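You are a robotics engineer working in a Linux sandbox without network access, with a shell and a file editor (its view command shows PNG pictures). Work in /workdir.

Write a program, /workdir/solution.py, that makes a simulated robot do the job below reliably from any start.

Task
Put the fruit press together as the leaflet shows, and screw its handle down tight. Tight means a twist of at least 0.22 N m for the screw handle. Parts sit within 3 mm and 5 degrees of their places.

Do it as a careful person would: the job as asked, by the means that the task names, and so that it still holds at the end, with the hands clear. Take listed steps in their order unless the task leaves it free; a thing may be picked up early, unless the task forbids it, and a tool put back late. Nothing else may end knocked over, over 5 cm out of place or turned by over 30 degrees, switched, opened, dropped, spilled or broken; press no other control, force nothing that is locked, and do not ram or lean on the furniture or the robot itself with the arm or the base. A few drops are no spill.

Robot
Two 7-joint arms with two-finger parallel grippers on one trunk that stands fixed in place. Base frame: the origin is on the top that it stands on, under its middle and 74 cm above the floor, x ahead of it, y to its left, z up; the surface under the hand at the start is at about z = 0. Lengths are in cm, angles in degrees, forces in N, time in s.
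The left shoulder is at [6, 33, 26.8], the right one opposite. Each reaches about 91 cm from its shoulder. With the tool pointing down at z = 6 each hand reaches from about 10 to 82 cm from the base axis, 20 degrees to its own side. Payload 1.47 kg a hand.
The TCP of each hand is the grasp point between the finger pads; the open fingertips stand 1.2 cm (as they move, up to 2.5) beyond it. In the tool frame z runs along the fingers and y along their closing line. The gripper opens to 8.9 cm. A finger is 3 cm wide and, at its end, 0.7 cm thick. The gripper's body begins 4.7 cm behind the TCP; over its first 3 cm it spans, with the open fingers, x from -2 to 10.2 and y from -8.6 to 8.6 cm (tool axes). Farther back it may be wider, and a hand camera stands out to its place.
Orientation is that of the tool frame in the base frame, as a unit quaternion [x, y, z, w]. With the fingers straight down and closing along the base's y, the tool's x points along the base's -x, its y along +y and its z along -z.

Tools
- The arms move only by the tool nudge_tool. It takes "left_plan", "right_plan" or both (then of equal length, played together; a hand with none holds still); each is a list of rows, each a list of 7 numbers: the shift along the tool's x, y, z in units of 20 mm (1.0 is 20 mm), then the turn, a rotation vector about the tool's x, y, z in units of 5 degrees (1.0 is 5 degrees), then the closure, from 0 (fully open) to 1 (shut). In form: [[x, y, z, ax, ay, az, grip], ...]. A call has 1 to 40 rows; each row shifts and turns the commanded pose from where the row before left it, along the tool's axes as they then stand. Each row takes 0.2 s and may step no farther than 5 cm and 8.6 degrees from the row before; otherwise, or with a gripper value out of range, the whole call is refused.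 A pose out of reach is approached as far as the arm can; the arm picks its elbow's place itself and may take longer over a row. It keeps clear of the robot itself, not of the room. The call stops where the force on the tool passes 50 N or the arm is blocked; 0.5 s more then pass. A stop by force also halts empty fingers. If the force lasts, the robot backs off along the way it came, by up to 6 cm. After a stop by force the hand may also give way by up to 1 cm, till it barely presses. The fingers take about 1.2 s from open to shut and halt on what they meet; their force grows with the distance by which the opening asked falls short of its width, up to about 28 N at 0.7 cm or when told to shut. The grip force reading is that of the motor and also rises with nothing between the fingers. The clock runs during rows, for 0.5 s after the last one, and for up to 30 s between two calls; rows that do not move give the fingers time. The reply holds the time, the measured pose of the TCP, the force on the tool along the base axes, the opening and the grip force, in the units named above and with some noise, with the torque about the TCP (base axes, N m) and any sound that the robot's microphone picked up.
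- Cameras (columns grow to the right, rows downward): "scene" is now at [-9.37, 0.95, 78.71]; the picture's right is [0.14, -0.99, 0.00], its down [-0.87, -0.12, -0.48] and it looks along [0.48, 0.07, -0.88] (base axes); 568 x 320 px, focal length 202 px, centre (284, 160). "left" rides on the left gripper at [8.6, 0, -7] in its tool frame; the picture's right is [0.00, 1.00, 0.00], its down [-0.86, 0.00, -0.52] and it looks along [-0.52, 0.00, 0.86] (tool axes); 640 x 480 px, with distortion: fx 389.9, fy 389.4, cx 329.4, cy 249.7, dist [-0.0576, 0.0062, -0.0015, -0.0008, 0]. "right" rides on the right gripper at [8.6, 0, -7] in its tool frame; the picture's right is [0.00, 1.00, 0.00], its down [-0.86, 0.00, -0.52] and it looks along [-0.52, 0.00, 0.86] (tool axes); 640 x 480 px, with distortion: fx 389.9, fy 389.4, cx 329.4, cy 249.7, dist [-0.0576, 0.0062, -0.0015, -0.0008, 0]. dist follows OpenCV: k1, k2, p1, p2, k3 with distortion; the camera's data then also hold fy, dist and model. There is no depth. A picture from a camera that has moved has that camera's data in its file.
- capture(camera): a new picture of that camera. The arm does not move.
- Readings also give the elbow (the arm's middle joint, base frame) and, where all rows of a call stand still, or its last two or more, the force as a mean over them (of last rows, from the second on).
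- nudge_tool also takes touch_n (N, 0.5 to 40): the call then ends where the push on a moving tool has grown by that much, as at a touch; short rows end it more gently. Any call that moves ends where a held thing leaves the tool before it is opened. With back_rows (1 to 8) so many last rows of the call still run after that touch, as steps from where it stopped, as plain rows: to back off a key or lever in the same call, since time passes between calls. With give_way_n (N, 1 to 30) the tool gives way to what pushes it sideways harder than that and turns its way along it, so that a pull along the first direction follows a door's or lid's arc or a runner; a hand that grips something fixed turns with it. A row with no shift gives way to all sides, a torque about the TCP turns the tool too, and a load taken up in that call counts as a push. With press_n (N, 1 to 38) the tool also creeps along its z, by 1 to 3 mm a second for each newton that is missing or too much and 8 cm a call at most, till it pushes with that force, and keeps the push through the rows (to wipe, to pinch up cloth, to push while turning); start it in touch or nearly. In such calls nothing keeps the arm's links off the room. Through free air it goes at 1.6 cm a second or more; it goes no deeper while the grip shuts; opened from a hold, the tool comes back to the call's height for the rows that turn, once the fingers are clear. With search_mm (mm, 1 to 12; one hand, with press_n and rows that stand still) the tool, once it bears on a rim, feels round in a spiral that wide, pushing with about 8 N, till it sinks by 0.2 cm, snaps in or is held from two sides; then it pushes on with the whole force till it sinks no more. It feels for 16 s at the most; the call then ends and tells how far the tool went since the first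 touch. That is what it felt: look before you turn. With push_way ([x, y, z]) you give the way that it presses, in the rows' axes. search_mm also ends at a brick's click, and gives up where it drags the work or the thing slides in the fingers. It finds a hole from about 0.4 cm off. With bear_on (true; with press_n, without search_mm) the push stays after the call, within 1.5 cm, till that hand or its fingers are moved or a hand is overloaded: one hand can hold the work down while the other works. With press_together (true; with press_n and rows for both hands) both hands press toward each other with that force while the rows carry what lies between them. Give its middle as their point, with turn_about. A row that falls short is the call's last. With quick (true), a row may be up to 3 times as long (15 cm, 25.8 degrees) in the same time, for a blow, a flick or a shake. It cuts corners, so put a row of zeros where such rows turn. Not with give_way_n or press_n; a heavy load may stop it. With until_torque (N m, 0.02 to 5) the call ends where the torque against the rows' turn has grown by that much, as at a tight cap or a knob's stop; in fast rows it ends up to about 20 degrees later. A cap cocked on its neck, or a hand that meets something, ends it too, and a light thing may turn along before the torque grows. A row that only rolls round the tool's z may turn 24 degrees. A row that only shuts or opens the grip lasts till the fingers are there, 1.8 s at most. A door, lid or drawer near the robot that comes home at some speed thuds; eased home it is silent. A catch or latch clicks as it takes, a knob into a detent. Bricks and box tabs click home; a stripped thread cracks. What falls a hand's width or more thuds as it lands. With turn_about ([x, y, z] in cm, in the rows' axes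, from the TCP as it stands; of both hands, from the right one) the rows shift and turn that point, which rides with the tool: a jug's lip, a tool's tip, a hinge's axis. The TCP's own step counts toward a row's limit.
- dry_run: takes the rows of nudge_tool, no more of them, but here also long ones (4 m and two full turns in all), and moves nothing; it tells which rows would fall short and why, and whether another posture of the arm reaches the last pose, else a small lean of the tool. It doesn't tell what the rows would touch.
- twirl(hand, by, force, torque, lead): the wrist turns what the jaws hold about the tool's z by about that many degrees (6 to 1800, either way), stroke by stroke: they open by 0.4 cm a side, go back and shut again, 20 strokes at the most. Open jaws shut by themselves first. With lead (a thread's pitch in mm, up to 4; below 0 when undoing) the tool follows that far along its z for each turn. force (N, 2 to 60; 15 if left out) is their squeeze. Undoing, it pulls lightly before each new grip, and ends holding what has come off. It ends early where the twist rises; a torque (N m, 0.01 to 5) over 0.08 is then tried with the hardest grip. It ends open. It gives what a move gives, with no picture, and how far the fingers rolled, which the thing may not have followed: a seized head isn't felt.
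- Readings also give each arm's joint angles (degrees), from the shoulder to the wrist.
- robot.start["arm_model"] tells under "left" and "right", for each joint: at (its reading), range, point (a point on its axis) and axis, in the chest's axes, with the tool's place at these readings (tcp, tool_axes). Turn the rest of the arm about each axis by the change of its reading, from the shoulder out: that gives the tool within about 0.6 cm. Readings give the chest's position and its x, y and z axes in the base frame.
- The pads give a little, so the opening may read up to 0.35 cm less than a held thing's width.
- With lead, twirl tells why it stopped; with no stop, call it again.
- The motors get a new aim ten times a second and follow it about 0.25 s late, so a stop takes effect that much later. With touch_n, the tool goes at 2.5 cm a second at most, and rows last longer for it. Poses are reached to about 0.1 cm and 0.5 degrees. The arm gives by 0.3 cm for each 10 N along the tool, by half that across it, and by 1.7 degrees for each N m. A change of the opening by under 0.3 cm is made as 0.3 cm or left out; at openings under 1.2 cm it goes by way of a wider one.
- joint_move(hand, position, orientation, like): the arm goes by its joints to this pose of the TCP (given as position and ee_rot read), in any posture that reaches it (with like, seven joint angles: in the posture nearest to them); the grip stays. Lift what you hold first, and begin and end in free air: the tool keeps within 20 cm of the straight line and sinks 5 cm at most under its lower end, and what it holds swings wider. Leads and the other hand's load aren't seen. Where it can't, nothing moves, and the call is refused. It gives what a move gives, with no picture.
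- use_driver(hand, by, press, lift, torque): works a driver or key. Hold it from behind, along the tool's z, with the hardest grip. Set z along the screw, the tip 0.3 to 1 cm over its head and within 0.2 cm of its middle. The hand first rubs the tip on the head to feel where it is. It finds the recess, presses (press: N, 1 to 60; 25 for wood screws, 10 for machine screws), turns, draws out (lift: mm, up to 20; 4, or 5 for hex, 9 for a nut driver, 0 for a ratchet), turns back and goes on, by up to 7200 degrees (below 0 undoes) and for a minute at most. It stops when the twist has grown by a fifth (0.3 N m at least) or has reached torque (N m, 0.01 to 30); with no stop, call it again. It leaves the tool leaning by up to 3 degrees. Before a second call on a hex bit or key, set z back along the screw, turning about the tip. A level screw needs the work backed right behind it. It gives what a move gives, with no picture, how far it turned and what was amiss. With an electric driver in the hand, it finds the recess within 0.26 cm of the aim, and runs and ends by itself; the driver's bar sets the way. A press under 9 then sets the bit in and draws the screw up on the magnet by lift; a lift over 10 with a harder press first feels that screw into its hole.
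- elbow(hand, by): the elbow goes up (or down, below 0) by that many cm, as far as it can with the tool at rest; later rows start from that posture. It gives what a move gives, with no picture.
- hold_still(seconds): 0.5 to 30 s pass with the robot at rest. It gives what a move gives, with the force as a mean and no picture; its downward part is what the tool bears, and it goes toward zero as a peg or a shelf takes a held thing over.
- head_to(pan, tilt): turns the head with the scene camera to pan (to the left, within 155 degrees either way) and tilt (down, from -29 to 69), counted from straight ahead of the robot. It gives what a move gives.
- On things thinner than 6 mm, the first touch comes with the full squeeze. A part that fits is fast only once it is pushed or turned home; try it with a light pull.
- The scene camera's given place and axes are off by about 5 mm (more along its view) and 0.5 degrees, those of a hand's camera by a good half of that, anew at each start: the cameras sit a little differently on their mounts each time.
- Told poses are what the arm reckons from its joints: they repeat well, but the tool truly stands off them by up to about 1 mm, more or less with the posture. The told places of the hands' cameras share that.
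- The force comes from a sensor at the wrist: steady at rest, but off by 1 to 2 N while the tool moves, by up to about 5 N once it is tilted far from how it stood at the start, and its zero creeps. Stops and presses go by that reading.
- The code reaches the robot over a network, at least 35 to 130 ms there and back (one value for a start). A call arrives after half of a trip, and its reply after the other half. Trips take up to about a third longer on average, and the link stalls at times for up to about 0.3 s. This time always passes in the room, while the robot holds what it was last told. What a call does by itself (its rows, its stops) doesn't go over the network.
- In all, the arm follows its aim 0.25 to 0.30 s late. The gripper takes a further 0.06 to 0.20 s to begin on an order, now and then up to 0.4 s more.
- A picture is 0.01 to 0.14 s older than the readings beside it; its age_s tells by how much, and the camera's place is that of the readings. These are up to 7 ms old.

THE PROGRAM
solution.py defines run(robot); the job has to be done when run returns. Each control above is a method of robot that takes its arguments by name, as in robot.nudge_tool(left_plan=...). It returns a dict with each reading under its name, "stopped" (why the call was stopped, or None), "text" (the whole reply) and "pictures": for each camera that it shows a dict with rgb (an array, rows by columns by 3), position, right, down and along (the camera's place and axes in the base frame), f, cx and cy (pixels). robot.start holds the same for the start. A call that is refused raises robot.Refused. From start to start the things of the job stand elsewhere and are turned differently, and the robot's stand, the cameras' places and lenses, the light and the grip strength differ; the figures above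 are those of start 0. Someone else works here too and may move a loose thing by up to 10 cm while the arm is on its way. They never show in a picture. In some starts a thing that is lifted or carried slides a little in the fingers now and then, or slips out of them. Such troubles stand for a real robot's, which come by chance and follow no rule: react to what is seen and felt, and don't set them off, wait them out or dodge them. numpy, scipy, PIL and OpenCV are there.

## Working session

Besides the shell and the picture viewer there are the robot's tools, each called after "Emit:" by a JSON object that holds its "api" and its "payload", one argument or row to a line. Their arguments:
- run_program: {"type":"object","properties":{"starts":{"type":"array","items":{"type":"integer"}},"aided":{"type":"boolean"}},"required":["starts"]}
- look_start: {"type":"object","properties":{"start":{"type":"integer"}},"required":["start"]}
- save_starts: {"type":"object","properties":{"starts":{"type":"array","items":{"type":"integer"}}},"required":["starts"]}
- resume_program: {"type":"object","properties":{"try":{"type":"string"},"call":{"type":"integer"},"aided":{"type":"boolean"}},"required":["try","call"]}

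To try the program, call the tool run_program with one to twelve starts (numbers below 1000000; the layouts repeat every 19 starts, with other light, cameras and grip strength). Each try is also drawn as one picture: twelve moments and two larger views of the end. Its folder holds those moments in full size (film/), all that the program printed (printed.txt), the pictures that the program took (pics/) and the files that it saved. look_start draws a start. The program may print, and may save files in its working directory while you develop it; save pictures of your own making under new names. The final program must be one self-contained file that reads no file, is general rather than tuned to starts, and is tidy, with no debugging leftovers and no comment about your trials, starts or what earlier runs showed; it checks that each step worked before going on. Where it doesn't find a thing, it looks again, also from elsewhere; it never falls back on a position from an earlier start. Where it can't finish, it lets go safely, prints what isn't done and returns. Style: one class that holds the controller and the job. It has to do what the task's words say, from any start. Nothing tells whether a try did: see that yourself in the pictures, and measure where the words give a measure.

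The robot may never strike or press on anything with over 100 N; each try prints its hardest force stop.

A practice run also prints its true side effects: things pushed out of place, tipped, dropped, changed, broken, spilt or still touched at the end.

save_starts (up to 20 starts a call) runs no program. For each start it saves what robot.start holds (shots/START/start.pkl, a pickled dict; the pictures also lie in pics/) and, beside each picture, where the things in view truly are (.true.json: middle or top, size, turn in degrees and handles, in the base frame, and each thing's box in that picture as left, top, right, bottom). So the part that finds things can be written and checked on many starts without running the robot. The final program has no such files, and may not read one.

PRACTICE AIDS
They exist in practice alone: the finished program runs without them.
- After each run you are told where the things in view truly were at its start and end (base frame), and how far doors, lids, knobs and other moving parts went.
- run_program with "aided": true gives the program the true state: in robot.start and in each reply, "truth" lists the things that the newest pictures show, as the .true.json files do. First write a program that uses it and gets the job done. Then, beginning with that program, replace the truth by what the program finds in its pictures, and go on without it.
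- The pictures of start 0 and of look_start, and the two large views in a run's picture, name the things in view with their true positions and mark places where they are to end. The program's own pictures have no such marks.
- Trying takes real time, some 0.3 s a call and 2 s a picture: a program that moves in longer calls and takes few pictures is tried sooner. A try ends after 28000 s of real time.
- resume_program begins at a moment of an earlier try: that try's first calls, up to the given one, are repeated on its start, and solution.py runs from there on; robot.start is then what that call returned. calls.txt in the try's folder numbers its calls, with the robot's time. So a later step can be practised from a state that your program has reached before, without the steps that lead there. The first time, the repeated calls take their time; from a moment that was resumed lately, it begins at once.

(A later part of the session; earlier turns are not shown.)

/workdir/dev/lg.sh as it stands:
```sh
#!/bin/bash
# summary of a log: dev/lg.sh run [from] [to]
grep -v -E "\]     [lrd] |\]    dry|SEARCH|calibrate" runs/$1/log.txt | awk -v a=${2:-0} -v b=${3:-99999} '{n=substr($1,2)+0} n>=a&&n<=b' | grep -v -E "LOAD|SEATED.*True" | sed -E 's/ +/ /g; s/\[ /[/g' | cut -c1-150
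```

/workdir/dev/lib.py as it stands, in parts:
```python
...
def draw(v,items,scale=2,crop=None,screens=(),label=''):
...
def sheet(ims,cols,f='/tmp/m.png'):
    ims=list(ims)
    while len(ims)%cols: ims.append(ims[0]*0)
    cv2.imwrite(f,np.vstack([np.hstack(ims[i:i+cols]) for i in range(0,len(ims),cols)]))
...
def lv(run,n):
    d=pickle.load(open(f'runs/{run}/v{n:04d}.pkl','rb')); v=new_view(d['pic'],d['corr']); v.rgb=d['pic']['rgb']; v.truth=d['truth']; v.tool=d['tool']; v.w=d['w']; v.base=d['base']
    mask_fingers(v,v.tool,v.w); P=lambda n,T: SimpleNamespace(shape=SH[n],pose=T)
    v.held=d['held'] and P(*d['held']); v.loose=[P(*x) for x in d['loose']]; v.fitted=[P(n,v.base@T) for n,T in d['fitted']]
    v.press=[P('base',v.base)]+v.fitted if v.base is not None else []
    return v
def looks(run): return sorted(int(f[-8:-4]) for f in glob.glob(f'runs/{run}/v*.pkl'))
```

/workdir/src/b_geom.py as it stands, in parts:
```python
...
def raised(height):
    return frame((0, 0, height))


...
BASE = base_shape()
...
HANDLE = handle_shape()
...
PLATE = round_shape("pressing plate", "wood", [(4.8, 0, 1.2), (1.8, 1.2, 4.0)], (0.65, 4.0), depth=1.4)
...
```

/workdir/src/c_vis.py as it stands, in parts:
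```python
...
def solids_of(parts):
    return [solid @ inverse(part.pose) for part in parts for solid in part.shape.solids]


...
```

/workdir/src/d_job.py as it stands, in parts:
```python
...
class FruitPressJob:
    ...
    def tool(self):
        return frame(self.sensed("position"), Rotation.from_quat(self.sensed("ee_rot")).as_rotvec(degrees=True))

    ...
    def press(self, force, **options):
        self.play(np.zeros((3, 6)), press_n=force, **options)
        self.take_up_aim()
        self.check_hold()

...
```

Emit:
{"api": "run_program", "payload": {
  "starts": [24,34,35,37,20,21,22,23],
  "aided": true
}}

```text
start 24: the program ran to its end; ended at 745 s after 566 calls; force stops 0; side effects: none; picture: runs/014_start24/film.png
truly, at the start (base frame, cm): fruit press base middle [21.4, 22.0, 8.2], turned -90.0 degrees; basket stave middle [29.9, 60.1, 5.8], turned -86.0 degrees; basket stave middle [30.3, 53.5, 5.8], turned -86.0 degrees; basket stave middle [30.8, 46.9, 5.8], turned -86.0 degrees; basket stave middle [31.2, 40.3, 5.8], turned -86.0 degrees; basket stave middle [34.9, 60.4, 5.8], turned -86.0 degrees; basket stave middle [35.3, 53.8, 5.8], turned -86.0 degrees; basket stave middle [35.8, 47.2, 5.8], turned -86.0 degrees; basket stave middle [36.2, 40.6, 5.8], turned -86.0 degrees; basket hoop middle [28.5, 4.0, 1.7], turned -13.0 degrees; sieve disc middle [19.2, 39.6, 2.0], turned -128.0 degrees; pressing plate middle [10.9, 53.4, 2.6], turned -56.0 degrees; spacer block middle [33.1, -13.0, 2.1], turned -90.0 degrees; spacer block middle [23.3, -13.2, 2.1], turned 134.0 degrees; thrust washer middle [16.1, -12.5, 1.9], turned -90.0 degrees; screw handle middle [16.1, 1.0, 2.0], turned -90.0 degrees
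truly, at the end (base frame, cm): fruit press base middle [21.4, 22.0, 8.2], turned -90.0 degrees; basket stave middle [16.7, 22.0, 7.6], turned -90.0 degrees; basket stave middle [22.3, 16.4, 7.6], turned -180.0 degrees; basket stave middle [22.3, 27.6, 7.6], turned 180.0 degrees; basket stave middle [26.3, 26.0, 7.6], turned -45.0 degrees; basket stave middle [18.4, 18.1, 7.6], turned 135.0 degrees; basket stave middle [18.4, 26.0, 7.6], turned -135.0 degrees; basket stave middle [27.8, 22.0, 7.6], turned -90.0 degrees; basket stave middle [26.2, 18.1, 7.6], turned -135.0 degrees; basket hoop middle [22.1, 22.1, 12.1], turned 0.0 degrees; pressing plate middle [22.3, 21.9, 7.0], turned 159.0 degrees; spacer block middle [33.1, -13.0, 2.1], turned -90.0 degrees; spacer block middle [23.3, -13.2, 2.1], turned 134.0 degrees; thrust washer middle [16.1, -12.5, 1.9], turned -90.0 degrees; screw handle middle [16.1, 1.0, 2.0], turned -90.0 degrees; hoop board middle [24.6, -4.5, 0.8], turned -90.0 degrees
Trying again, since the pressing plate wasn't found.
Trying again, since the pressing plate wasn't found.
Trying again, since the pressing plate wasn't found.
Trying again, since the pressing plate wasn't found.
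Trying again, since the pressing plate wasn't found.
Not done: the pressing plate couldn't be fitted.

start 34: the program ran to its end; ended at 886 s after 555 calls; force stops 0; side effects: none; picture: runs/014_start34/film.png
truly, at the start (base frame, cm): fruit press base middle [27.3, 11.3, 8.2], turned -83.0 degrees; basket stave middle [34.6, 48.4, 5.8], turned -90.0 degrees; basket stave middle [34.6, 41.8, 5.8], turned -90.0 degrees; basket stave middle [34.6, 35.2, 5.8], turned -90.0 degrees; basket stave middle [34.6, 28.6, 5.8], turned -90.0 degrees; basket stave middle [39.6, 48.4, 5.8], turned -90.0 degrees; basket stave middle [39.6, 41.8, 5.8], turned -90.0 degrees; basket stave middle [39.6, 35.2, 5.8], turned -90.0 degrees; basket stave middle [39.6, 28.6, 5.8], turned -90.0 degrees; basket hoop middle [33.8, -9.9, 1.7], turned 92.0 degrees; sieve disc middle [20.2, 33.7, 2.0], turned 14.0 degrees; pressing plate middle [22.0, 54.8, 2.5], turned -105.0 degrees; spacer block middle [38.5, -24.2, 2.1], turned 12.0 degrees; spacer block middle [27.6, -22.7, 2.1], turned -20.0 degrees; thrust washer middle [21.1, -22.5, 1.9], turned -90.0 degrees; screw handle middle [21.1, -9.0, 2.0], turned -90.0 degrees
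truly, at the end (base frame, cm): fruit press base middle [27.3, 11.3, 8.2], turned -83.0 degrees; basket stave middle [27.6, 17.0, 7.6], turned -173.0 degrees; basket stave middle [22.7, 10.8, 7.6], turned -83.0 degrees; basket stave middle [29.0, 5.9, 7.6], turned -172.0 degrees; basket stave middle [33.8, 12.2, 7.6], turned -83.0 degrees; basket stave middle [24.8, 7.0, 7.6], turned 142.0 degrees; basket stave middle [31.7, 15.9, 7.6], turned -38.0 degrees; basket stave middle [32.7, 8.0, 7.6], turned -128.0 degrees; basket stave middle [23.9, 14.9, 7.6], turned -128.0 degrees; basket hoop middle [28.2, 11.5, 12.1], turned 97.0 degrees; pressing plate middle [28.3, 11.4, 7.0], turned -171.0 degrees; spacer block middle [28.3, 11.4, 12.9], turned 52.0 degrees; spacer block middle [28.3, 11.4, 10.3], turned -8.0 degrees; thrust washer middle [28.3, 11.4, 14.5], turned -90.0 degrees; screw handle middle [28.3, 11.4, 17.0], turned -134.0 degrees; stave rack middle [29.6, 38.5, 1.3], turned -90.0 degrees
Trying again, since the press wasn't found again.
Trying again, since the press wasn't found again.
Trying again, since the press wasn't found again.
Not done: the press wasn't found again.

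start 35: the program ran to its end; ended at 701 s after 440 calls; force stops 0; side effects: none; picture: runs/014_start35/film.png
truly, at the start (base frame, cm): fruit press base middle [33.1, 11.5, 8.2], turned -85.0 degrees; basket stave middle [39.6, 48.4, 5.8], turned -90.0 degrees; basket stave middle [39.6, 41.8, 5.8], turned -90.0 degrees; basket stave middle [39.6, 35.2, 5.8], turned -90.0 degrees; basket stave middle [39.6, 28.6, 5.8], turned -90.0 degrees; basket stave middle [44.6, 48.4, 5.8], turned -90.0 degrees; basket stave middle [44.6, 41.8, 5.8], turned -90.0 degrees; basket stave middle [44.6, 35.2, 5.8], turned -90.0 degrees; basket stave middle [44.6, 28.6, 5.8], turned -90.0 degrees; basket hoop middle [39.4, -9.0, 1.7], turned -90.0 degrees; sieve disc middle [20.4, 30.9, 1.8], turned -34.0 degrees; pressing plate middle [28.2, 48.3, 2.8], turned 56.0 degrees; spacer block middle [43.1, -23.0, 2.1], turned -90.0 degrees; spacer block middle [34.8, -23.0, 2.1], turned -90.0 degrees; thrust washer middle [26.1, -22.5, 1.9], turned -90.0 degrees; screw handle middle [26.1, -9.0, 2.0], turned -90.0 degrees
truly, at the end (base frame, cm): fruit press base middle [33.1, 11.4, 8.2], turned -85.0 degrees; basket stave middle [37.5, 15.8, 7.6], turned -40.0 degrees; basket stave middle [30.5, 7.3, 7.6], turned 140.0 degrees; basket stave middle [34.5, 6.0, 7.6], turned -175.0 degrees; basket stave middle [28.5, 11.0, 7.6], turned -85.0 degrees; basket stave middle [33.5, 17.1, 7.6], turned -175.0 degrees; basket stave middle [39.6, 12.0, 7.6], turned -84.0 degrees; basket stave middle [38.3, 7.9, 7.6], turned -129.0 degrees; basket stave middle [29.7, 15.1, 7.6], turned -130.0 degrees; basket hoop middle [34.1, 11.7, 12.1], turned -85.0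 degrees; pressing plate middle [34.0, 11.5, 7.0], turned 0.0 degrees; spacer block middle [33.9, 11.6, 10.3], turned -84.0 degrees; spacer block middle [34.0, 11.6, 12.9], turned -85.0 degrees; thrust washer middle [34.0, 11.6, 14.5], turned -85.0 degrees; screw handle middle [34.0, 11.5, 16.0], turned -62.0 degrees; stave rack middle [34.6, 38.5, 1.3], turned -90.0 degrees
The press is put together and its handle is tight.

start 37: the program ran to its end; ended at 770 s after 554 calls; force stops 1, the hardest at 50 N; side effects: fp plate is still touched; picture: runs/014_start37/film.png
truly, at the start (base frame, cm): fruit press base middle [28.2, 1.3, 8.2], turned -88.0 degrees; basket stave middle [34.6, 38.4, 5.8], turned -90.0 degrees; basket stave middle [34.6, 31.8, 5.8], turned -90.0 degrees; basket stave middle [34.6, 25.2, 5.8], turned -90.0 degrees; basket stave middle [34.6, 18.6, 5.8], turned -90.0 degrees; basket stave middle [39.6, 38.4, 5.8], turned -90.0 degrees; basket stave middle [39.6, 31.8, 5.8], turned -90.0 degrees; basket stave middle [39.6, 25.2, 5.8], turned -90.0 degrees; basket stave middle [39.6, 18.6, 5.8], turned -90.0 degrees; basket hoop middle [34.7, -18.8, 1.7], turned -90.0 degrees; sieve disc middle [17.6, 21.5, 2.0], turned -135.0 degrees; pressing plate middle [17.8, 37.0, 2.8], turned -106.0 degrees; spacer block middle [38.4, -32.9, 2.1], turned -90.0 degrees; spacer block middle [31.1, -30.6, 2.1], turned -58.0 degrees; thrust washer middle [21.4, -32.3, 1.9], turned -90.0 degrees; screw handle middle [21.4, -18.8, 2.0], turned -90.0 degrees
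truly, at the end (base frame, cm): fruit press base middle [28.2, 1.3, 8.2], turned -88.0 degrees; basket stave middle [23.5, 1.2, 7.6], turned -88.0 degrees; basket stave middle [32.9, 5.5, 7.6], turned 137.0 degrees; basket stave middle [29.2, -4.2, 7.6], turned -178.0 degrees; basket stave middle [28.9, 7.0, 7.6], turned -178.0 degrees; basket stave middle [34.7, 1.5, 7.6], turned -88.0 degrees; basket stave middle [25.0, 5.2, 7.6], turned -133.0 degrees; basket stave middle [33.1, -2.4, 7.6], turned -133.0 degrees; basket stave middle [25.2, -2.8, 7.6], turned 137.0 degrees; basket hoop middle [29.0, 1.5, 12.1], turned -88.0 degrees; sieve disc middle [29.1, 1.3, 3.8], turned -127.0 degrees; pressing plate middle [17.1, 37.4, 5.7], turned -94.0 degrees; spacer block middle [38.6, -33.2, 2.1], turned -91.0 degrees; spacer block middle [31.5, -31.0, 2.1], turned -60.0 degrees; thrust washer middle [21.7, -32.5, 1.9], turned -91.0 degrees; screw handle middle [21.9, -19.0, 2.0], turned -91.0 degrees
Trying again, since the fingers missed the pressing plate.
Trying again, since the fingers missed the pressing plate.
Trying again, since the press wasn't found again.
While putting it back, the left arm was held up on its way.
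Trying again, since the pressing plate wasn't found.
Trying again, since the pressing plate wasn't found.
Trying again, since the pressing plate wasn't found.
Not done: the pressing plate couldn't be fitted.

start 20: the program ran to its end; ended at 537 s after 349 calls; force stops 0; side effects: none; picture: runs/014_start20/film.png
truly, at the start (base frame, cm): fruit press base middle [26.6, 11.0, 8.2], turned -88.0 degrees; basket stave middle [34.6, 48.4, 5.8], turned -90.0 degrees; basket stave middle [34.6, 41.8, 5.8], turned -90.0 degrees; basket stave middle [34.6, 35.2, 5.8], turned -90.0 degrees; basket stave middle [34.6, 28.6, 5.8], turned -90.0 degrees; basket stave middle [39.6, 48.4, 5.8], turned -90.0 degrees; basket stave middle [39.6, 41.8, 5.8], turned -90.0 degrees; basket stave middle [39.6, 35.2, 5.8], turned -90.0 degrees; basket stave middle [39.6, 28.6, 5.8], turned -90.0 degrees; basket hoop middle [34.4, -9.0, 1.7], turned -90.0 degrees; sieve disc middle [21.0, 26.6, 2.0], turned 89.0 degrees; pressing plate middle [19.3, 43.0, 2.8], turned 70.0 degrees; spacer block middle [38.1, -23.0, 2.1], turned -90.0 degrees; spacer block middle [29.8, -23.0, 2.1], turned -90.0 degrees; thrust washer middle [21.3, -24.2, 1.9], turned 11.0 degrees; screw handle middle [21.1, -9.0, 2.0], turned -90.0 degrees
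truly, at the end (base frame, cm): fruit press base middle [26.6, 11.0, 8.2], turned -88.0 degrees; basket stave middle [21.9, 10.9, 7.6], turned -88.0 degrees; basket stave middle [27.4, 16.7, 7.6], turned -178.0 degrees; basket stave middle [33.1, 11.2, 7.6], turned -89.0 degrees; basket stave middle [23.5, 14.9, 7.6], turned -133.0 degrees; basket stave middle [23.7, 7.0, 7.6], turned 137.0 degrees; basket stave middle [31.4, 15.2, 7.6], turned -43.0 degrees; basket stave middle [31.6, 7.2, 7.6], turned -133.0 degrees; basket stave middle [27.7, 5.4, 7.6], turned -178.0 degrees; basket hoop middle [27.6, 11.0, 12.1], turned -133.0 degrees; pressing plate middle [27.5, 11.0, 7.0], turned 18.0 degrees; spacer block middle [27.5, 11.1, 10.3], turned -73.0 degrees; spacer block middle [27.6, 11.1, 12.9], turned -73.0 degrees; thrust washer middle [27.5, 11.1, 14.5], turned 25.0 degrees; screw handle middle [27.5, 11.0, 17.0], turned -135.0 degrees; stave rack middle [29.6, 38.5, 1.3], turned -90.0 degrees
Trying again, since the hoop slipped out of the fingers.
Not done: the press wasn't found again.

start 21: the program ran to its end; ended at 699 s after 394 calls; force stops 0; side effects: none; picture: runs/014_start21/film.png
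truly, at the start (base frame, cm): fruit press base middle [31.4, 2.0, 8.2], turned -90.0 degrees; basket stave middle [41.2, 39.3, 5.8], turned -88.0 degrees; basket stave middle [41.5, 32.7, 5.8], turned -88.0 degrees; basket stave middle [41.7, 26.1, 5.8], turned -88.0 degrees; basket stave middle [42.0, 19.5, 5.8], turned -88.0 degrees; basket stave middle [46.2, 39.5, 5.8], turned -88.0 degrees; basket stave middle [46.5, 32.9, 5.8], turned -88.0 degrees; basket stave middle [46.7, 26.3, 5.8], turned -88.0 degrees; basket stave middle [47.0, 19.7, 5.8], turned -88.0 degrees; basket hoop middle [40.1, -18.3, 1.7], turned 169.0 degrees; sieve disc middle [28.2, 20.3, 2.0], turned -68.0 degrees; pressing plate middle [29.6, 38.1, 2.8], turned 83.0 degrees; spacer block middle [43.5, -30.8, 2.1], turned 2.0 degrees; spacer block middle [34.8, -33.0, 2.1], turned -90.0 degrees; thrust washer middle [26.1, -32.5, 1.9], turned -90.0 degrees; screw handle middle [26.1, -19.0, 2.0], turned -90.0 degrees
truly, at the end (base frame, cm): fruit press base middle [31.4, 2.0, 8.2], turned -90.0 degrees; basket stave middle [28.3, -1.9, 7.6], turned 135.0 degrees; basket stave middle [26.7, 2.0, 7.6], turned -90.0 degrees; basket stave middle [28.3, 6.0, 7.6], turned -135.0 degrees; basket stave middle [32.3, -3.6, 7.6], turned 180.0 degrees; basket stave middle [36.3, 5.9, 7.6], turned -45.0 degrees; basket stave middle [36.2, -2.0, 7.6], turned -135.0 degrees; basket stave middle [37.9, 2.0, 7.6], turned -90.0 degrees; basket stave middle [32.3, 7.6, 7.6], turned 180.0 degrees; basket hoop middle [32.3, 2.1, 12.1], turned -180.0 degrees; pressing plate middle [32.4, 2.0, 7.0], turned 56.0 degrees; spacer block middle [32.3, 2.1, 12.9], turned 32.0 degrees; spacer block middle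 [32.4, 2.0, 10.3], turned -45.0 degrees; thrust washer middle [32.3, 2.1, 14.5], turned -45.0 degrees; screw handle middle [32.3, 2.0, 16.0], turned -68.0 degrees; stave rack middle [36.6, 29.2, 1.3], turned -88.0 degrees
The press is put together and its handle is tight.

start 22: the program ran to its end; ended at 686 s after 384 calls; force stops 0; side effects: none; picture: runs/014_start22/film.png
truly, at the start (base frame, cm): fruit press base middle [32.4, -4.2, 8.2], turned -88.0 degrees; basket stave middle [41.4, 35.6, 5.8], turned -89.0 degrees; basket stave middle [41.6, 29.0, 5.8], turned -89.0 degrees; basket stave middle [41.7, 22.4, 5.8], turned -89.0 degrees; basket stave middle [41.8, 15.8, 5.8], turned -89.0 degrees; basket stave middle [46.4, 35.7, 5.8], turned -89.0 degrees; basket stave middle [46.5, 29.1, 5.8], turned -89.0 degrees; basket stave middle [46.7, 22.5, 5.8], turned -89.0 degrees; basket stave middle [46.8, 15.9, 5.8], turned -89.0 degrees; basket hoop middle [41.3, -27.3, 1.7], turned -87.0 degrees; sieve disc middle [30.8, 18.7, 2.0], turned -89.0 degrees; pressing plate middle [27.7, 37.3, 2.8], turned 145.0 degrees; spacer block middle [43.1, -38.0, 2.1], turned -90.0 degrees; spacer block middle [34.8, -38.0, 2.1], turned -90.0 degrees; thrust washer middle [26.1, -37.5, 1.9], turned -90.0 degrees; screw handle middle [26.1, -24.0, 2.0], turned -90.0 degrees
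truly, at the end (base frame, cm): fruit press base middle [32.4, -4.2, 8.2], turned -88.0 degrees; basket stave middle [33.2, 1.4, 7.6], turned -178.0 degrees; basket stave middle [27.7, -4.4, 7.6], turned -88.0 degrees; basket stave middle [33.5, -9.8, 7.6], turned -178.0 degrees; basket stave middle [38.9, -4.1, 7.6], turned -88.0 degrees; basket stave middle [37.4, -8.1, 7.6], turned -133.0 degrees; basket stave middle [29.5, -8.3, 7.6], turned 136.0 degrees; basket stave middle [29.3, -0.3, 7.6], turned -133.0 degrees; basket stave middle [37.2, -0.1, 7.6], turned 137.0 degrees; basket hoop middle [33.4, -4.2, 12.1], turned -89.0 degrees; pressing plate middle [33.3, -4.2, 7.0], turned 100.0 degrees; spacer block middle [33.4, -4.3, 10.3], turned -89.0 degrees; spacer block middle [33.4, -4.2, 12.9], turned -59.0 degrees; screw handle middle [33.3, -4.2, 16.0], turned -69.0 degrees; hoop board middle [34.6, -29.5, 0.8], turned -90.0 degrees
The press is put together and its handle is tight.

start 23: the program ran to its end; ended at 623 s after 448 calls; force stops 0; side effects: none; picture: runs/014_start23/film.png
truly, at the start (base frame, cm): fruit press base middle [31.4, 12.0, 8.2], turned -90.0 degrees; basket stave middle [40.2, 49.1, 5.8], turned -88.0 degrees; basket stave middle [40.5, 42.5, 5.8], turned -88.0 degrees; basket stave middle [40.7, 35.9, 5.8], turned -88.0 degrees; basket stave middle [41.0, 29.3, 5.8], turned -88.0 degrees; basket stave middle [45.2, 49.3, 5.8], turned -88.0 degrees; basket stave middle [45.5, 42.7, 5.8], turned -88.0 degrees; basket stave middle [45.7, 36.1, 5.8], turned -88.0 degrees; basket stave middle [46.0, 29.5, 5.8], turned -88.0 degrees; basket hoop middle [39.8, -6.4, 1.7], turned -166.0 degrees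; sieve disc middle [21.3, 31.8, 1.8], turned -89.0 degrees; pressing plate middle [23.7, 44.9, 2.8], turned 30.0 degrees; spacer block middle [44.3, -22.2, 2.1], turned 163.0 degrees; spacer block middle [34.8, -23.0, 2.1], turned -90.0 degrees; thrust washer middle [26.1, -22.5, 1.9], turned -90.0 degrees; screw handle middle [26.1, -9.0, 2.0], turned -90.0 degrees
truly, at the end (base frame, cm): fruit press base middle [31.4, 12.0, 8.2], turned -90.0 degrees; basket stave middle [28.3, 8.0, 7.6], turned 135.0 degrees; basket stave middle [26.7, 12.0, 7.6], turned -90.0 degrees; basket stave middle [28.4, 16.0, 7.6], turned -135.0 degrees; basket stave middle [37.9, 12.0, 7.6], turned -90.0 degrees; basket stave middle [32.3, 17.6, 7.6], turned -180.0 degrees; basket stave middle [36.2, 16.0, 7.6], turned -45.0 degrees; basket stave middle [36.2, 8.0, 7.6], turned -135.0 degrees; basket stave middle [32.3, 6.4, 7.6], turned -180.0 degrees; basket hoop middle [32.3, 12.0, 12.1], turned 180.0 degrees; pressing plate middle [32.3, 12.1, 7.0], turned -26.0 degrees; spacer block middle [32.4, 12.0, 10.3], turned -166.0 degrees; spacer block middle [32.4, 12.0, 12.9], turned -75.0 degrees; thrust washer middle [32.2, 12.0, 14.5], turned -75.0 degrees; screw handle middle [32.3, 12.0, 17.0], turned -129.0 degrees; stave rack middle [35.6, 39.0, 1.3], turned -88.0 degrees
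Trying again, since the press wasn't found again.
Not done: the press wasn't found again.
```

```bash
cd /workdir; echo 24; dev/lg.sh 014_start24 | grep -n -A9 "GRASP left pressing" | head -16 | cut -d: -f2- | cut -c1-140; echo 20; grep -E "FOLLOW|None|PRINT|see_handle" runs/014_start20/log.txt | sed -E 's/ +/ /g' | cut -c1-140;  echo 34; grep -E "FOLLOW|None|PRINT|see_handle" runs/014_start34/log.txt | sed -E 's/ +/ /g' | cut -c1-140; echo 23; grep -E "FOLLOW|None|PRINT|see_handle" runs/014_start23/log.txt | sed -E 's/ +/ /g' | cut -c1-140
```

```text
24
[236 309] GRASP left pressing plate [11.18 53.39 0.57] h-2.0 t8.0 wound 71 lean 0 dry 69
54-[238 313] fit approach pressing plate 0.91 [-0.01 0.13 0.03] [0.88 -7.8 -0.18]
55-[250 319] SEAT pressing plate [0. 0. 5.] h-150.0 t0.0 gap 1.9
56-[252 328] fit see_load pressing plate 0.86 [0.17 0.07 -0.05] [-0.2 -1.13 -0. ]
57-[257 340] fit is_seated pressing plate 0.40 [-0.03 0.07 -0.01] [0.04 -0.19 -0. ]
58-[260 342] fit is_seated pressing plate 0.39 [-0.01 0.07 -0.05] [0.14 -0.27 -0. ]
59-[263 346] fit is_seated pressing plate 0.44 [0.02 0.03 -0.07] [0.02 0.04 0. ]
60-[263 346] SEATED pressing plate False
61-[323 427] PRINT Trying again, since the pressing plate wasn't found.
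62-[383 506] PRINT Trying again, since the pressing plate wasn't found.
20
[216 306] PRINT Trying again, since the hoop slipped out of the fingers.
[332 502] fit see_handle handle 0.84 [0.03 0.1 0.08] [-0.36 0.15 -0.26]
[339 519] fit see_handle handle 0.43 [0.12 0.11 0. ] [-0.43 0.64 0.18]
[348 536] PRINT Not done: the press wasn't found again.
34
[320 512] LOAD spacer block base moved None
[329 523] PRINT Trying again, since the press wasn't found again.
[350 556] LOAD spacer block base moved None
[359 567] PRINT Trying again, since the press wasn't found again.
[447 709] LOAD washer base moved None
[456 720] PRINT Trying again, since the press wasn't found again.
[538 852] fit see_handle handle 0.80 [0.04 0.03 0.07] [-0.21 0.11 0.17]
[545 867] fit see_handle handle 0.43 [ 0.03 0.01 -0.07] [-0.15 0.06 -0.19]
[554 885] PRINT Not done: the press wasn't found again.
23
[324 428] LOAD spacer block base moved None
[334 439] PRINT Trying again, since the press wasn't found again.
[431 590] fit see_handle handle 0.81 [-0.02 -0.03 0.09] [ 0.1 -0.01 0.17]
[438 606] fit see_handle handle 0.48 [ 0. 0.02 -0.03] [-0.17 -0.06 -0.02]
[447 622] PRINT Not done: the press wasn't found again.
```

```bash
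cd /workdir && cat > /tmp/a.py <<'E'
exec(open('dev/lib.py').read())
ims=[]
v=lv('014_start24',257); ims.append(draw(v,[(PLATE,v.base@raised(5))],1,screens=solids_of(v.press),label='24 plate'))
v=lv('014_start24',263); ims.append(draw(v,[(PLATE,v.base@raised(5))],1,screens=solids_of(v.press),label='24 plate'))
v=lv('014_start20',339); ims.append(draw(v,[(HANDLE,v.press[-1].pose)],1,screens=solids_of(v.press[:-1]),label='20 handle'))
n=[k for k in looks('014_start20') if k>339][0]; v=lv('014_start20',n); ims.append(draw(v,[(BASE,v.base)],1,screens=solids_of(v.press[1:]),label='20 follow'))
v=lv('014_start34',320); ims.append(draw(v,[(BASE,v.base)],1,screens=solids_of(v.press[1:]+[SimpleNamespace(shape=v.held.shape,pose=v.tool@v.held.pose)]),label='34 load'))
n=[k for k in looks('014_start34') if k>320][0]; v=lv('014_start34',n); ims.append(draw(v,[(BASE,v.base)],1,screens=solids_of(v.press[1:]),label='34 follow'))
sheet(ims,3)
E
python3 /tmp/a.py
```

```text
(no output)
```

View /tmp/m.png

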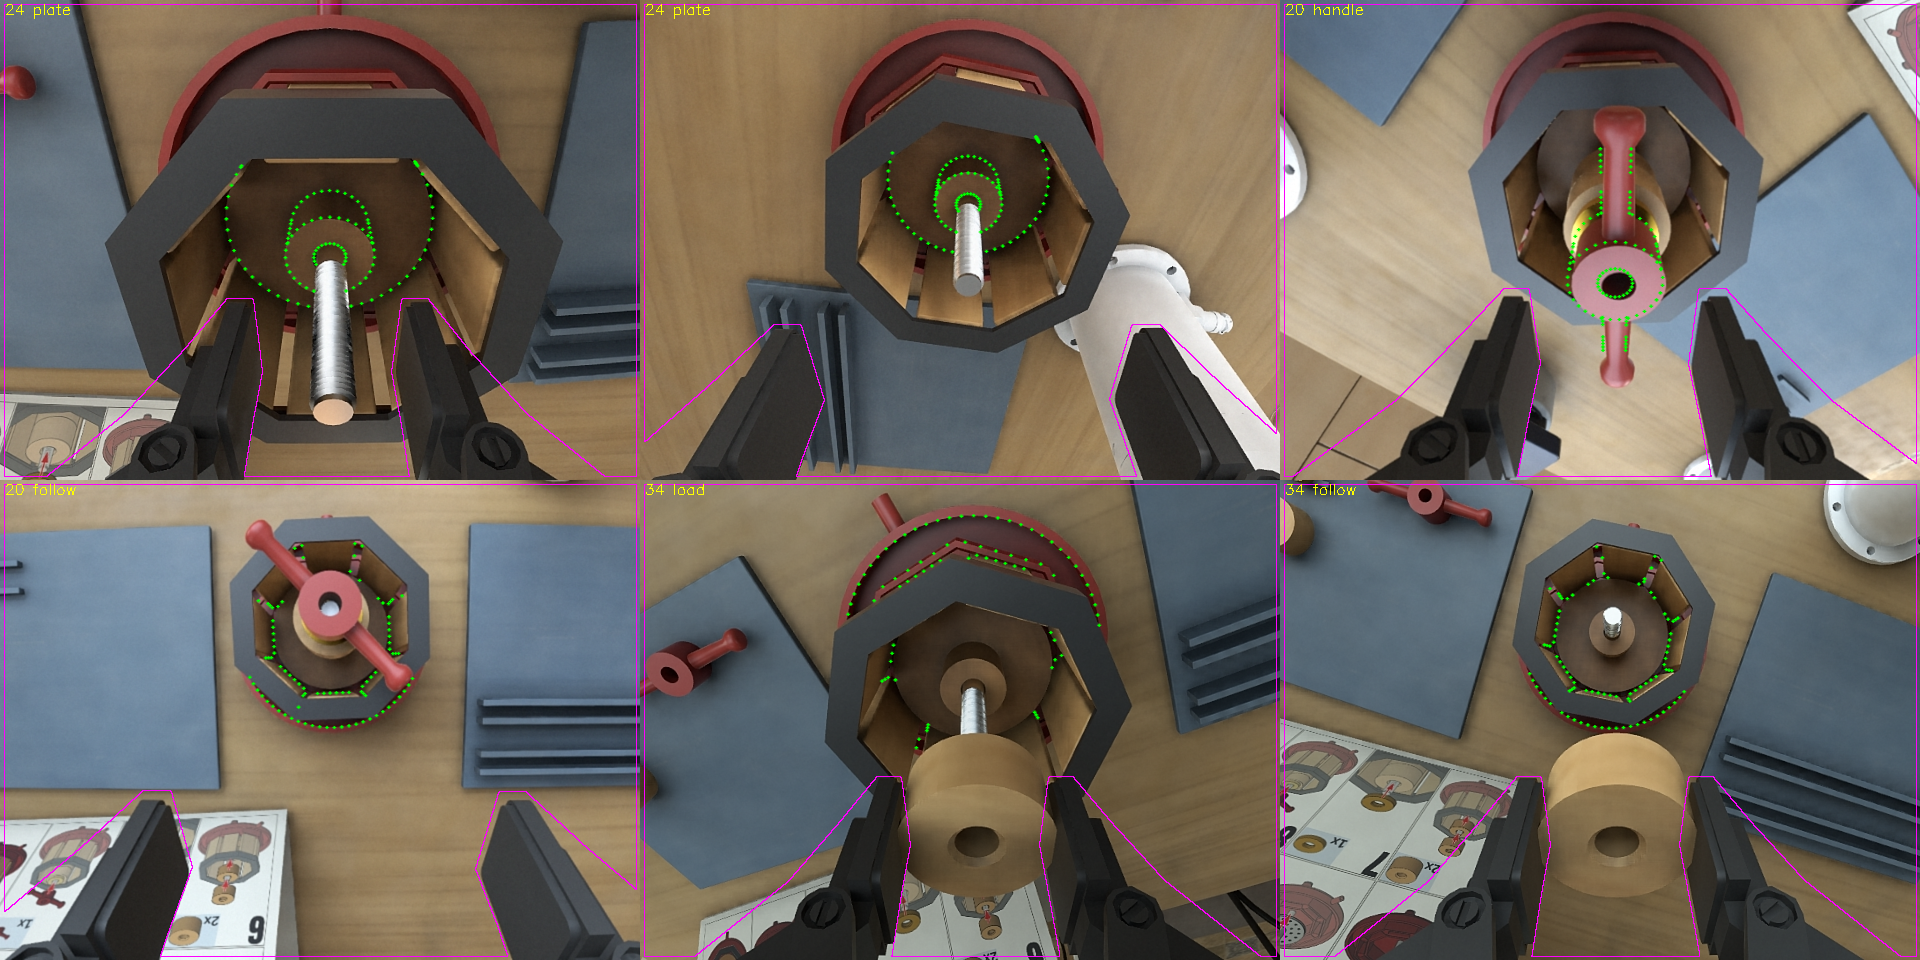

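```bash
cd /workdir && awk '{n=substr($1,2)+0} n>=225&&n<=420' runs/014_start37/log.txt | grep -v -E "SEARCH" | sed -E 's/ +/ /g' | cut -c1-190 | head -62
```

```text
[225 349] l 11 [26.7, 30.08, 32.22] F [0.9, 0.9, 1.5] Mz 0.04 w 8.84 J [54, -50, -38, 132, -8, 104, -120]
[227 356] GRASP left stave [34.51 31.82 0.81] h90.9 t0.1 wound 93 lean 0 dry 66
[228 356] l 14 [34.51, 31.86, 16.71] F [-0.4, -0.1, 1.0] Mz 0.01 w 3.0 J [30, -37, -27, 157, -19, 59, -71]
[229 366] fit approach stave 0.86 [ 0.06 -0.02 0.03] [-0.07 -0.12 -0.78]
[230 366] l 1 [34.42, 31.86, 14.09] F [-0.4, 0.3, 0.5] Mz 0.01 w 3.0 J [30, -34, -29, 160, -20, 53, -72]
[231 367] l 7 {'touch_n': 8} [34.47, 31.85, 11.28] F [-0.3, 0.0, 0.9] Mz 0.01 w 3.0 J [30, -30, -31, 162, -20, 46, -72]
[232 369] l 1 [34.47, 31.85, 11.28] F [-0.2, 0.1, 0.8] Mz 0.01 w 1.0 J [30, -30, -31, 162, -20, 46, -72]
[233 371] l 3 [34.45, 31.89, 13.77] F [-0.5, -0.1, 0.6] Mz 0.01 w 1.0 J [31, -34, -30, 160, -21, 53, -71]
[234 372] SEAT stave [3.96 3.96 2.6 ] h-45.0 t0.0 gap 0
[235 372] l 26 [32.78, 5.52, 16.46] F [-0.6, 0.2, 1.0] Mz 0.01 w 1.0 J [80, -14, -33, 140, -10, 52, -170]
[236 378] fit see_load stave 0.79 [ 0.04 0.01 -0.09] [ 0.12 -0.35 -0.02]
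[236 378] LOAD stave base moved [ 0.06 -0.05 0.02 -0. 0. 0.06]
[237 378] l 1 [32.88, 5.47, 15.62] F [-0.6, 0.0, 1.0] Mz 0.01 w 1.0 J [80, -12, -34, 140, -9, 51, -170]
[238 379] l 10 {'touch_n': 5} [32.92, 5.43, 13.06] F [-0.5, 0.5, 1.5] Mz 0.02 w 1.0 J [80, -9, -34, 142, -7, 46, -172] stopped in row 10 (left hand): the force on the tool changed by as much
[239 382] l 1 [32.92, 5.43, 13.05] F [-0.3, 0.4, 1.0] Mz 0.02 w 1.8 J [80, -9, -34, 142, -7, 46, -172]
[240 384] l 3 [32.85, 5.46, 17.08] F [-0.4, -0.2, 0.9] Mz 0.01 w 1.8 J [79, -14, -32, 139, -9, 53, -170]
[241 385] fit is_seated stave 0.84 [-0.12 0.03 0.21] [0.3 0.25 0.23]
[241 385] SEATED stave True
[243 385] l 23 [30.09, 62.07, 29.94] F [-0.4, -0.7, 0.9] Mz 0.01 w 8.88 J [14, -35, -50, 123, -26, 82, -96]
[244 391] GRASP right hoop [ 34.76 -18.85 0.88] h-0.2 t0.0 wound 67 lean 0 dry 69
[245 391] r 15 [30.5, -22.98, 8.68] F [-0.2, -0.1, -0.2] Mz 0.03 w 3.48 J [92, -79, -73, 162, -71, 85, -61]
[246 396] fit approach hoop 0.92 [ 0.06 -0.01 -0.07] [ 0.14 0.04 -0.16]
[247 396] r 1 [30.56, -23.07, 5.88] F [-0.1, -0.4, 0.2] Mz 0.03 w 3.48 J [92, -78, -80, 162, -76, 81, -61]
[248 397] r 5 {'touch_n': 8} [30.64, -23.09, 3.99] F [-0.2, 0.0, 0.0] Mz 0.03 w 3.48 J [93, -78, -85, 163, -81, 80, -60]
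[249 399] r 1 [30.55, -22.95, 3.99] F [-0.1, 0.0, -0.1] Mz 0.03 w 1.44 J [93, -77, -85, 162, -81, 80, -60] stops so far: 1, the hardest at 50 N
[250 400] r 3 [30.56, -22.96, 6.52] F [-0.3, -0.1, -2.4] Mz 0.01 w 1.44 J [92, -78, -78, 162, -75, 82, -61] stops so far: 1, the hardest at 50 N
[251 401] SEAT hoop [ 0. 0. 11.3] h-0.0 t0.0 gap 0
[252 401] r 13 [24.92, -2.95, 17.34] F [-0.1, -0.2, -2.1] Mz 0.02 w 1.44 J [130, -46, -64, 142, -44, 70, -43] stops so far: 1, the hardest at 50 N
[253 405] fit see_load hoop 0.77 [ 0.49 -0.02 -0.28] [-1.19 0.68 -0.06]
[253 405] LOAD hoop base moved [ 0.02 -0.01 0.01 0. 0. 0.05]
[254 405] r 2 [25.35, -3.33, 16.32] F [-0.4, -0.8, -2.3] Mz 0.03 w 1.44 J [131, -45, -66, 142, -44, 69, -44] stops so far: 1, the hardest at 50 N
[255 407] r 8 {'touch_n': 5} [25.43, -3.27, 14.82] F [0.0, 0.1, -1.7] Mz 0.0 w 1.44 J [132, -45, -69, 143, -46, 67, -44] stops so far: 1, the hardest at 50 N
[256 409] r 3 {'press_n': 9} [25.47, -3.19, 14.64] F [0.3, -0.1, 3.9] Mz 0.01 w 1.44 J [132, -44, -69, 143, -46, 66, -44] stops so far: 1, the hardest at 50 N
[257 410] r 2 {'touch_n': 8} [25.49, -3.16, 14.23] F [0.5, 0.2, 6.7] Mz 0.01 w 1.44 J [132, -44, -70, 143, -46, 65, -43] stops so far: 1, the hardest at 50 N
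[258 411] r 1 [25.48, -3.16, 14.19] F [-0.1, 0.0, -0.1] Mz 0.01 w 2.2 J [132, -44, -70, 143, -46, 65, -44] stops so far: 1, the hardest at 50 N
[259 413] r 3 [25.41, -3.29, 17.85] F [0.1, 0.0, -0.2] Mz 0.01 w 2.2 J [130, -45, -64, 140, -42, 71, -45] stops so far: 1, the hardest at 50 N
[260 414] fit is_seated hoop 0.87 [-0.07 0.12 -0.09] [0.28 0.01 0.1 ]
[260 414] SEATED hoop True
[262 414] r 17 [30.04, -62.03, 30.04] F [-0.1, 0.0, 0.0] Mz 0.02 w 8.88 J [63, -88, -46, 117, -64, 127, -60] stops so far: 1, the hardest at 50 N
[287 419] GRASP left pressing plate [17.79 37.05 0.79] h0.0 t0.1 wound 147 lean 8 dry 96
[288 419] l 12 [18.08, 36.96, 10.76] F [0.2, 0.2, 1.2] Mz 0.02 w 5.56 J [14, -80, -33, 181, -33, 88, -1] stops so far: 1, the hardest at 50 N
[289 426] fit approach pressing plate 0.78 [-0.08 -0.05 0.06] [ 0.11 -0.28 -0.45]
[290 426] l 1 [18.24, 36.83, 8.15] F [-0.1, 0.0, 1.1] Mz 0.02 w 5.56 J [31, -98, -60, 181, -58, 105, 17] stops so far: 1, the hardest at 50 N
[291 428] l 6 {'touch_n': 8} [18.11, 36.94, 6.43] F [0.3, 0.1, 1.3] Mz 0.02 w 5.56 J [36, -116, -75, 181, -71, 123, 23] left hand out of reach, approached as far as the arm can: row 6 (row 6
[291 429] PRINT Trying again, since the fingers missed the pressing plate.
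[292 429] l 1 [18.1, 36.94, 6.42] F [0.4, 0.2, 1.4] Mz 0.02 w 6.36 J [36, -116, -75, 181, -71, 123, 23] stops so far: 1, the hardest at 50 N
[293 430] l 3 [18.15, 36.89, 10.39] F [-0.1, 0.2, 1.3] Mz 0.01 w 6.36 J [41, -105, -56, 177, -54, 114, 24] stops so far: 1, the hardest at 50 N
[308 432] GRASP left pressing plate [17.7 37. 0.85] h-0.4 t0.3 wound 190 lean 8 dry 111
[309 432] l 12 [18.14, 37.11, 11.23] F [0.1, 0.6, 1.7] Mz 0.02 w 5.56 J [24, -93, -50, 177, -44, 100, 52] stops so far: 1, the hardest at 50 N
[310 437] fit approach pressing plate 0.72 [ 0.04 -0. 0.01] [ 0.22 -0.09 2.31]
[311 437] l 1 [18.37, 37.28, 8.53] F [-0.1, 0.3, 1.4] Mz 0.02 w 5.56 J [19, -91, -58, 180, -52, 96, 52] stops so far: 1, the hardest at 50 N
[312 438] l 6 {'touch_n': 8} [18.16, 37.16, 6.34] F [0.3, 0.3, 1.6] Mz 0.02 w 5.56 J [24, -108, -76, 181, -68, 112, 59] stops so far: 1, the hardest at 50 N
[312 440] PRINT Trying again, since the fingers missed the pressing plate.
[313 440] l 1 [18.15, 37.17, 6.33] F [0.1, 0.4, 1.9] Mz 0.02 w 6.36 J [24, -108, -76, 181, -68, 112, 59] stops so far: 1, the hardest at 50 N
[314 441] l 3 [18.15, 37.16, 10.29] F [0.6, 0.3, 1.1] Mz 0.01 w 6.36 J [27, -100, -57, 178, -51, 106, 59] stops so far: 1, the hardest at 50 N
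[343 442] GRASP left pressing plate [17.74 37. 0.87] h1.9 t0.2 wound 149 lean 8 dry 140
[344 442] l 12 [18.19, 36.94, 11.03] F [0.4, 0.3, 1.3] Mz 0.02 w 5.56 J [40, -102, -54, 176, -51, 111, 24] stops so far: 1, the hardest at 50 N
[345 449] fit approach pressing plate 0.75 [ 0.01 -0.02 0.05] [ 0.14 -0.16 -2.78]
[346 449] l 1 [18.36, 36.78, 8.46] F [-0.3, 0.3, 1.3] Mz 0.02 w 5.56 J [36, -101, -62, 180, -59, 109, 20] stops so far: 1, the hardest at 50 N
[347 451] l 6 {'touch_n': 8} [18.23, 36.89, 6.26] F [0.2, 0.0, 1.1] Mz 0.02 w 5.56 J [36, -116, -76, 181, -72, 123, 23] stops so far: 1, the hardest at 50 N
[348 453] l 1 [18.23, 36.88, 6.25] F [0.6, 0.1, 1.2] Mz 0.02 w 3.6 J [36, -116, -76, 181, -72, 123, 24] stops so far: 1, the hardest at 50 N
[349 454] l 3 [18.13, 36.84, 8.71] F [0.4, 0.2, 0.5] Mz 0.01 w 3.6 J [40, -111, -64, 179, -61, 119, 25] stops so far: 1, the hardest at 50 N
```

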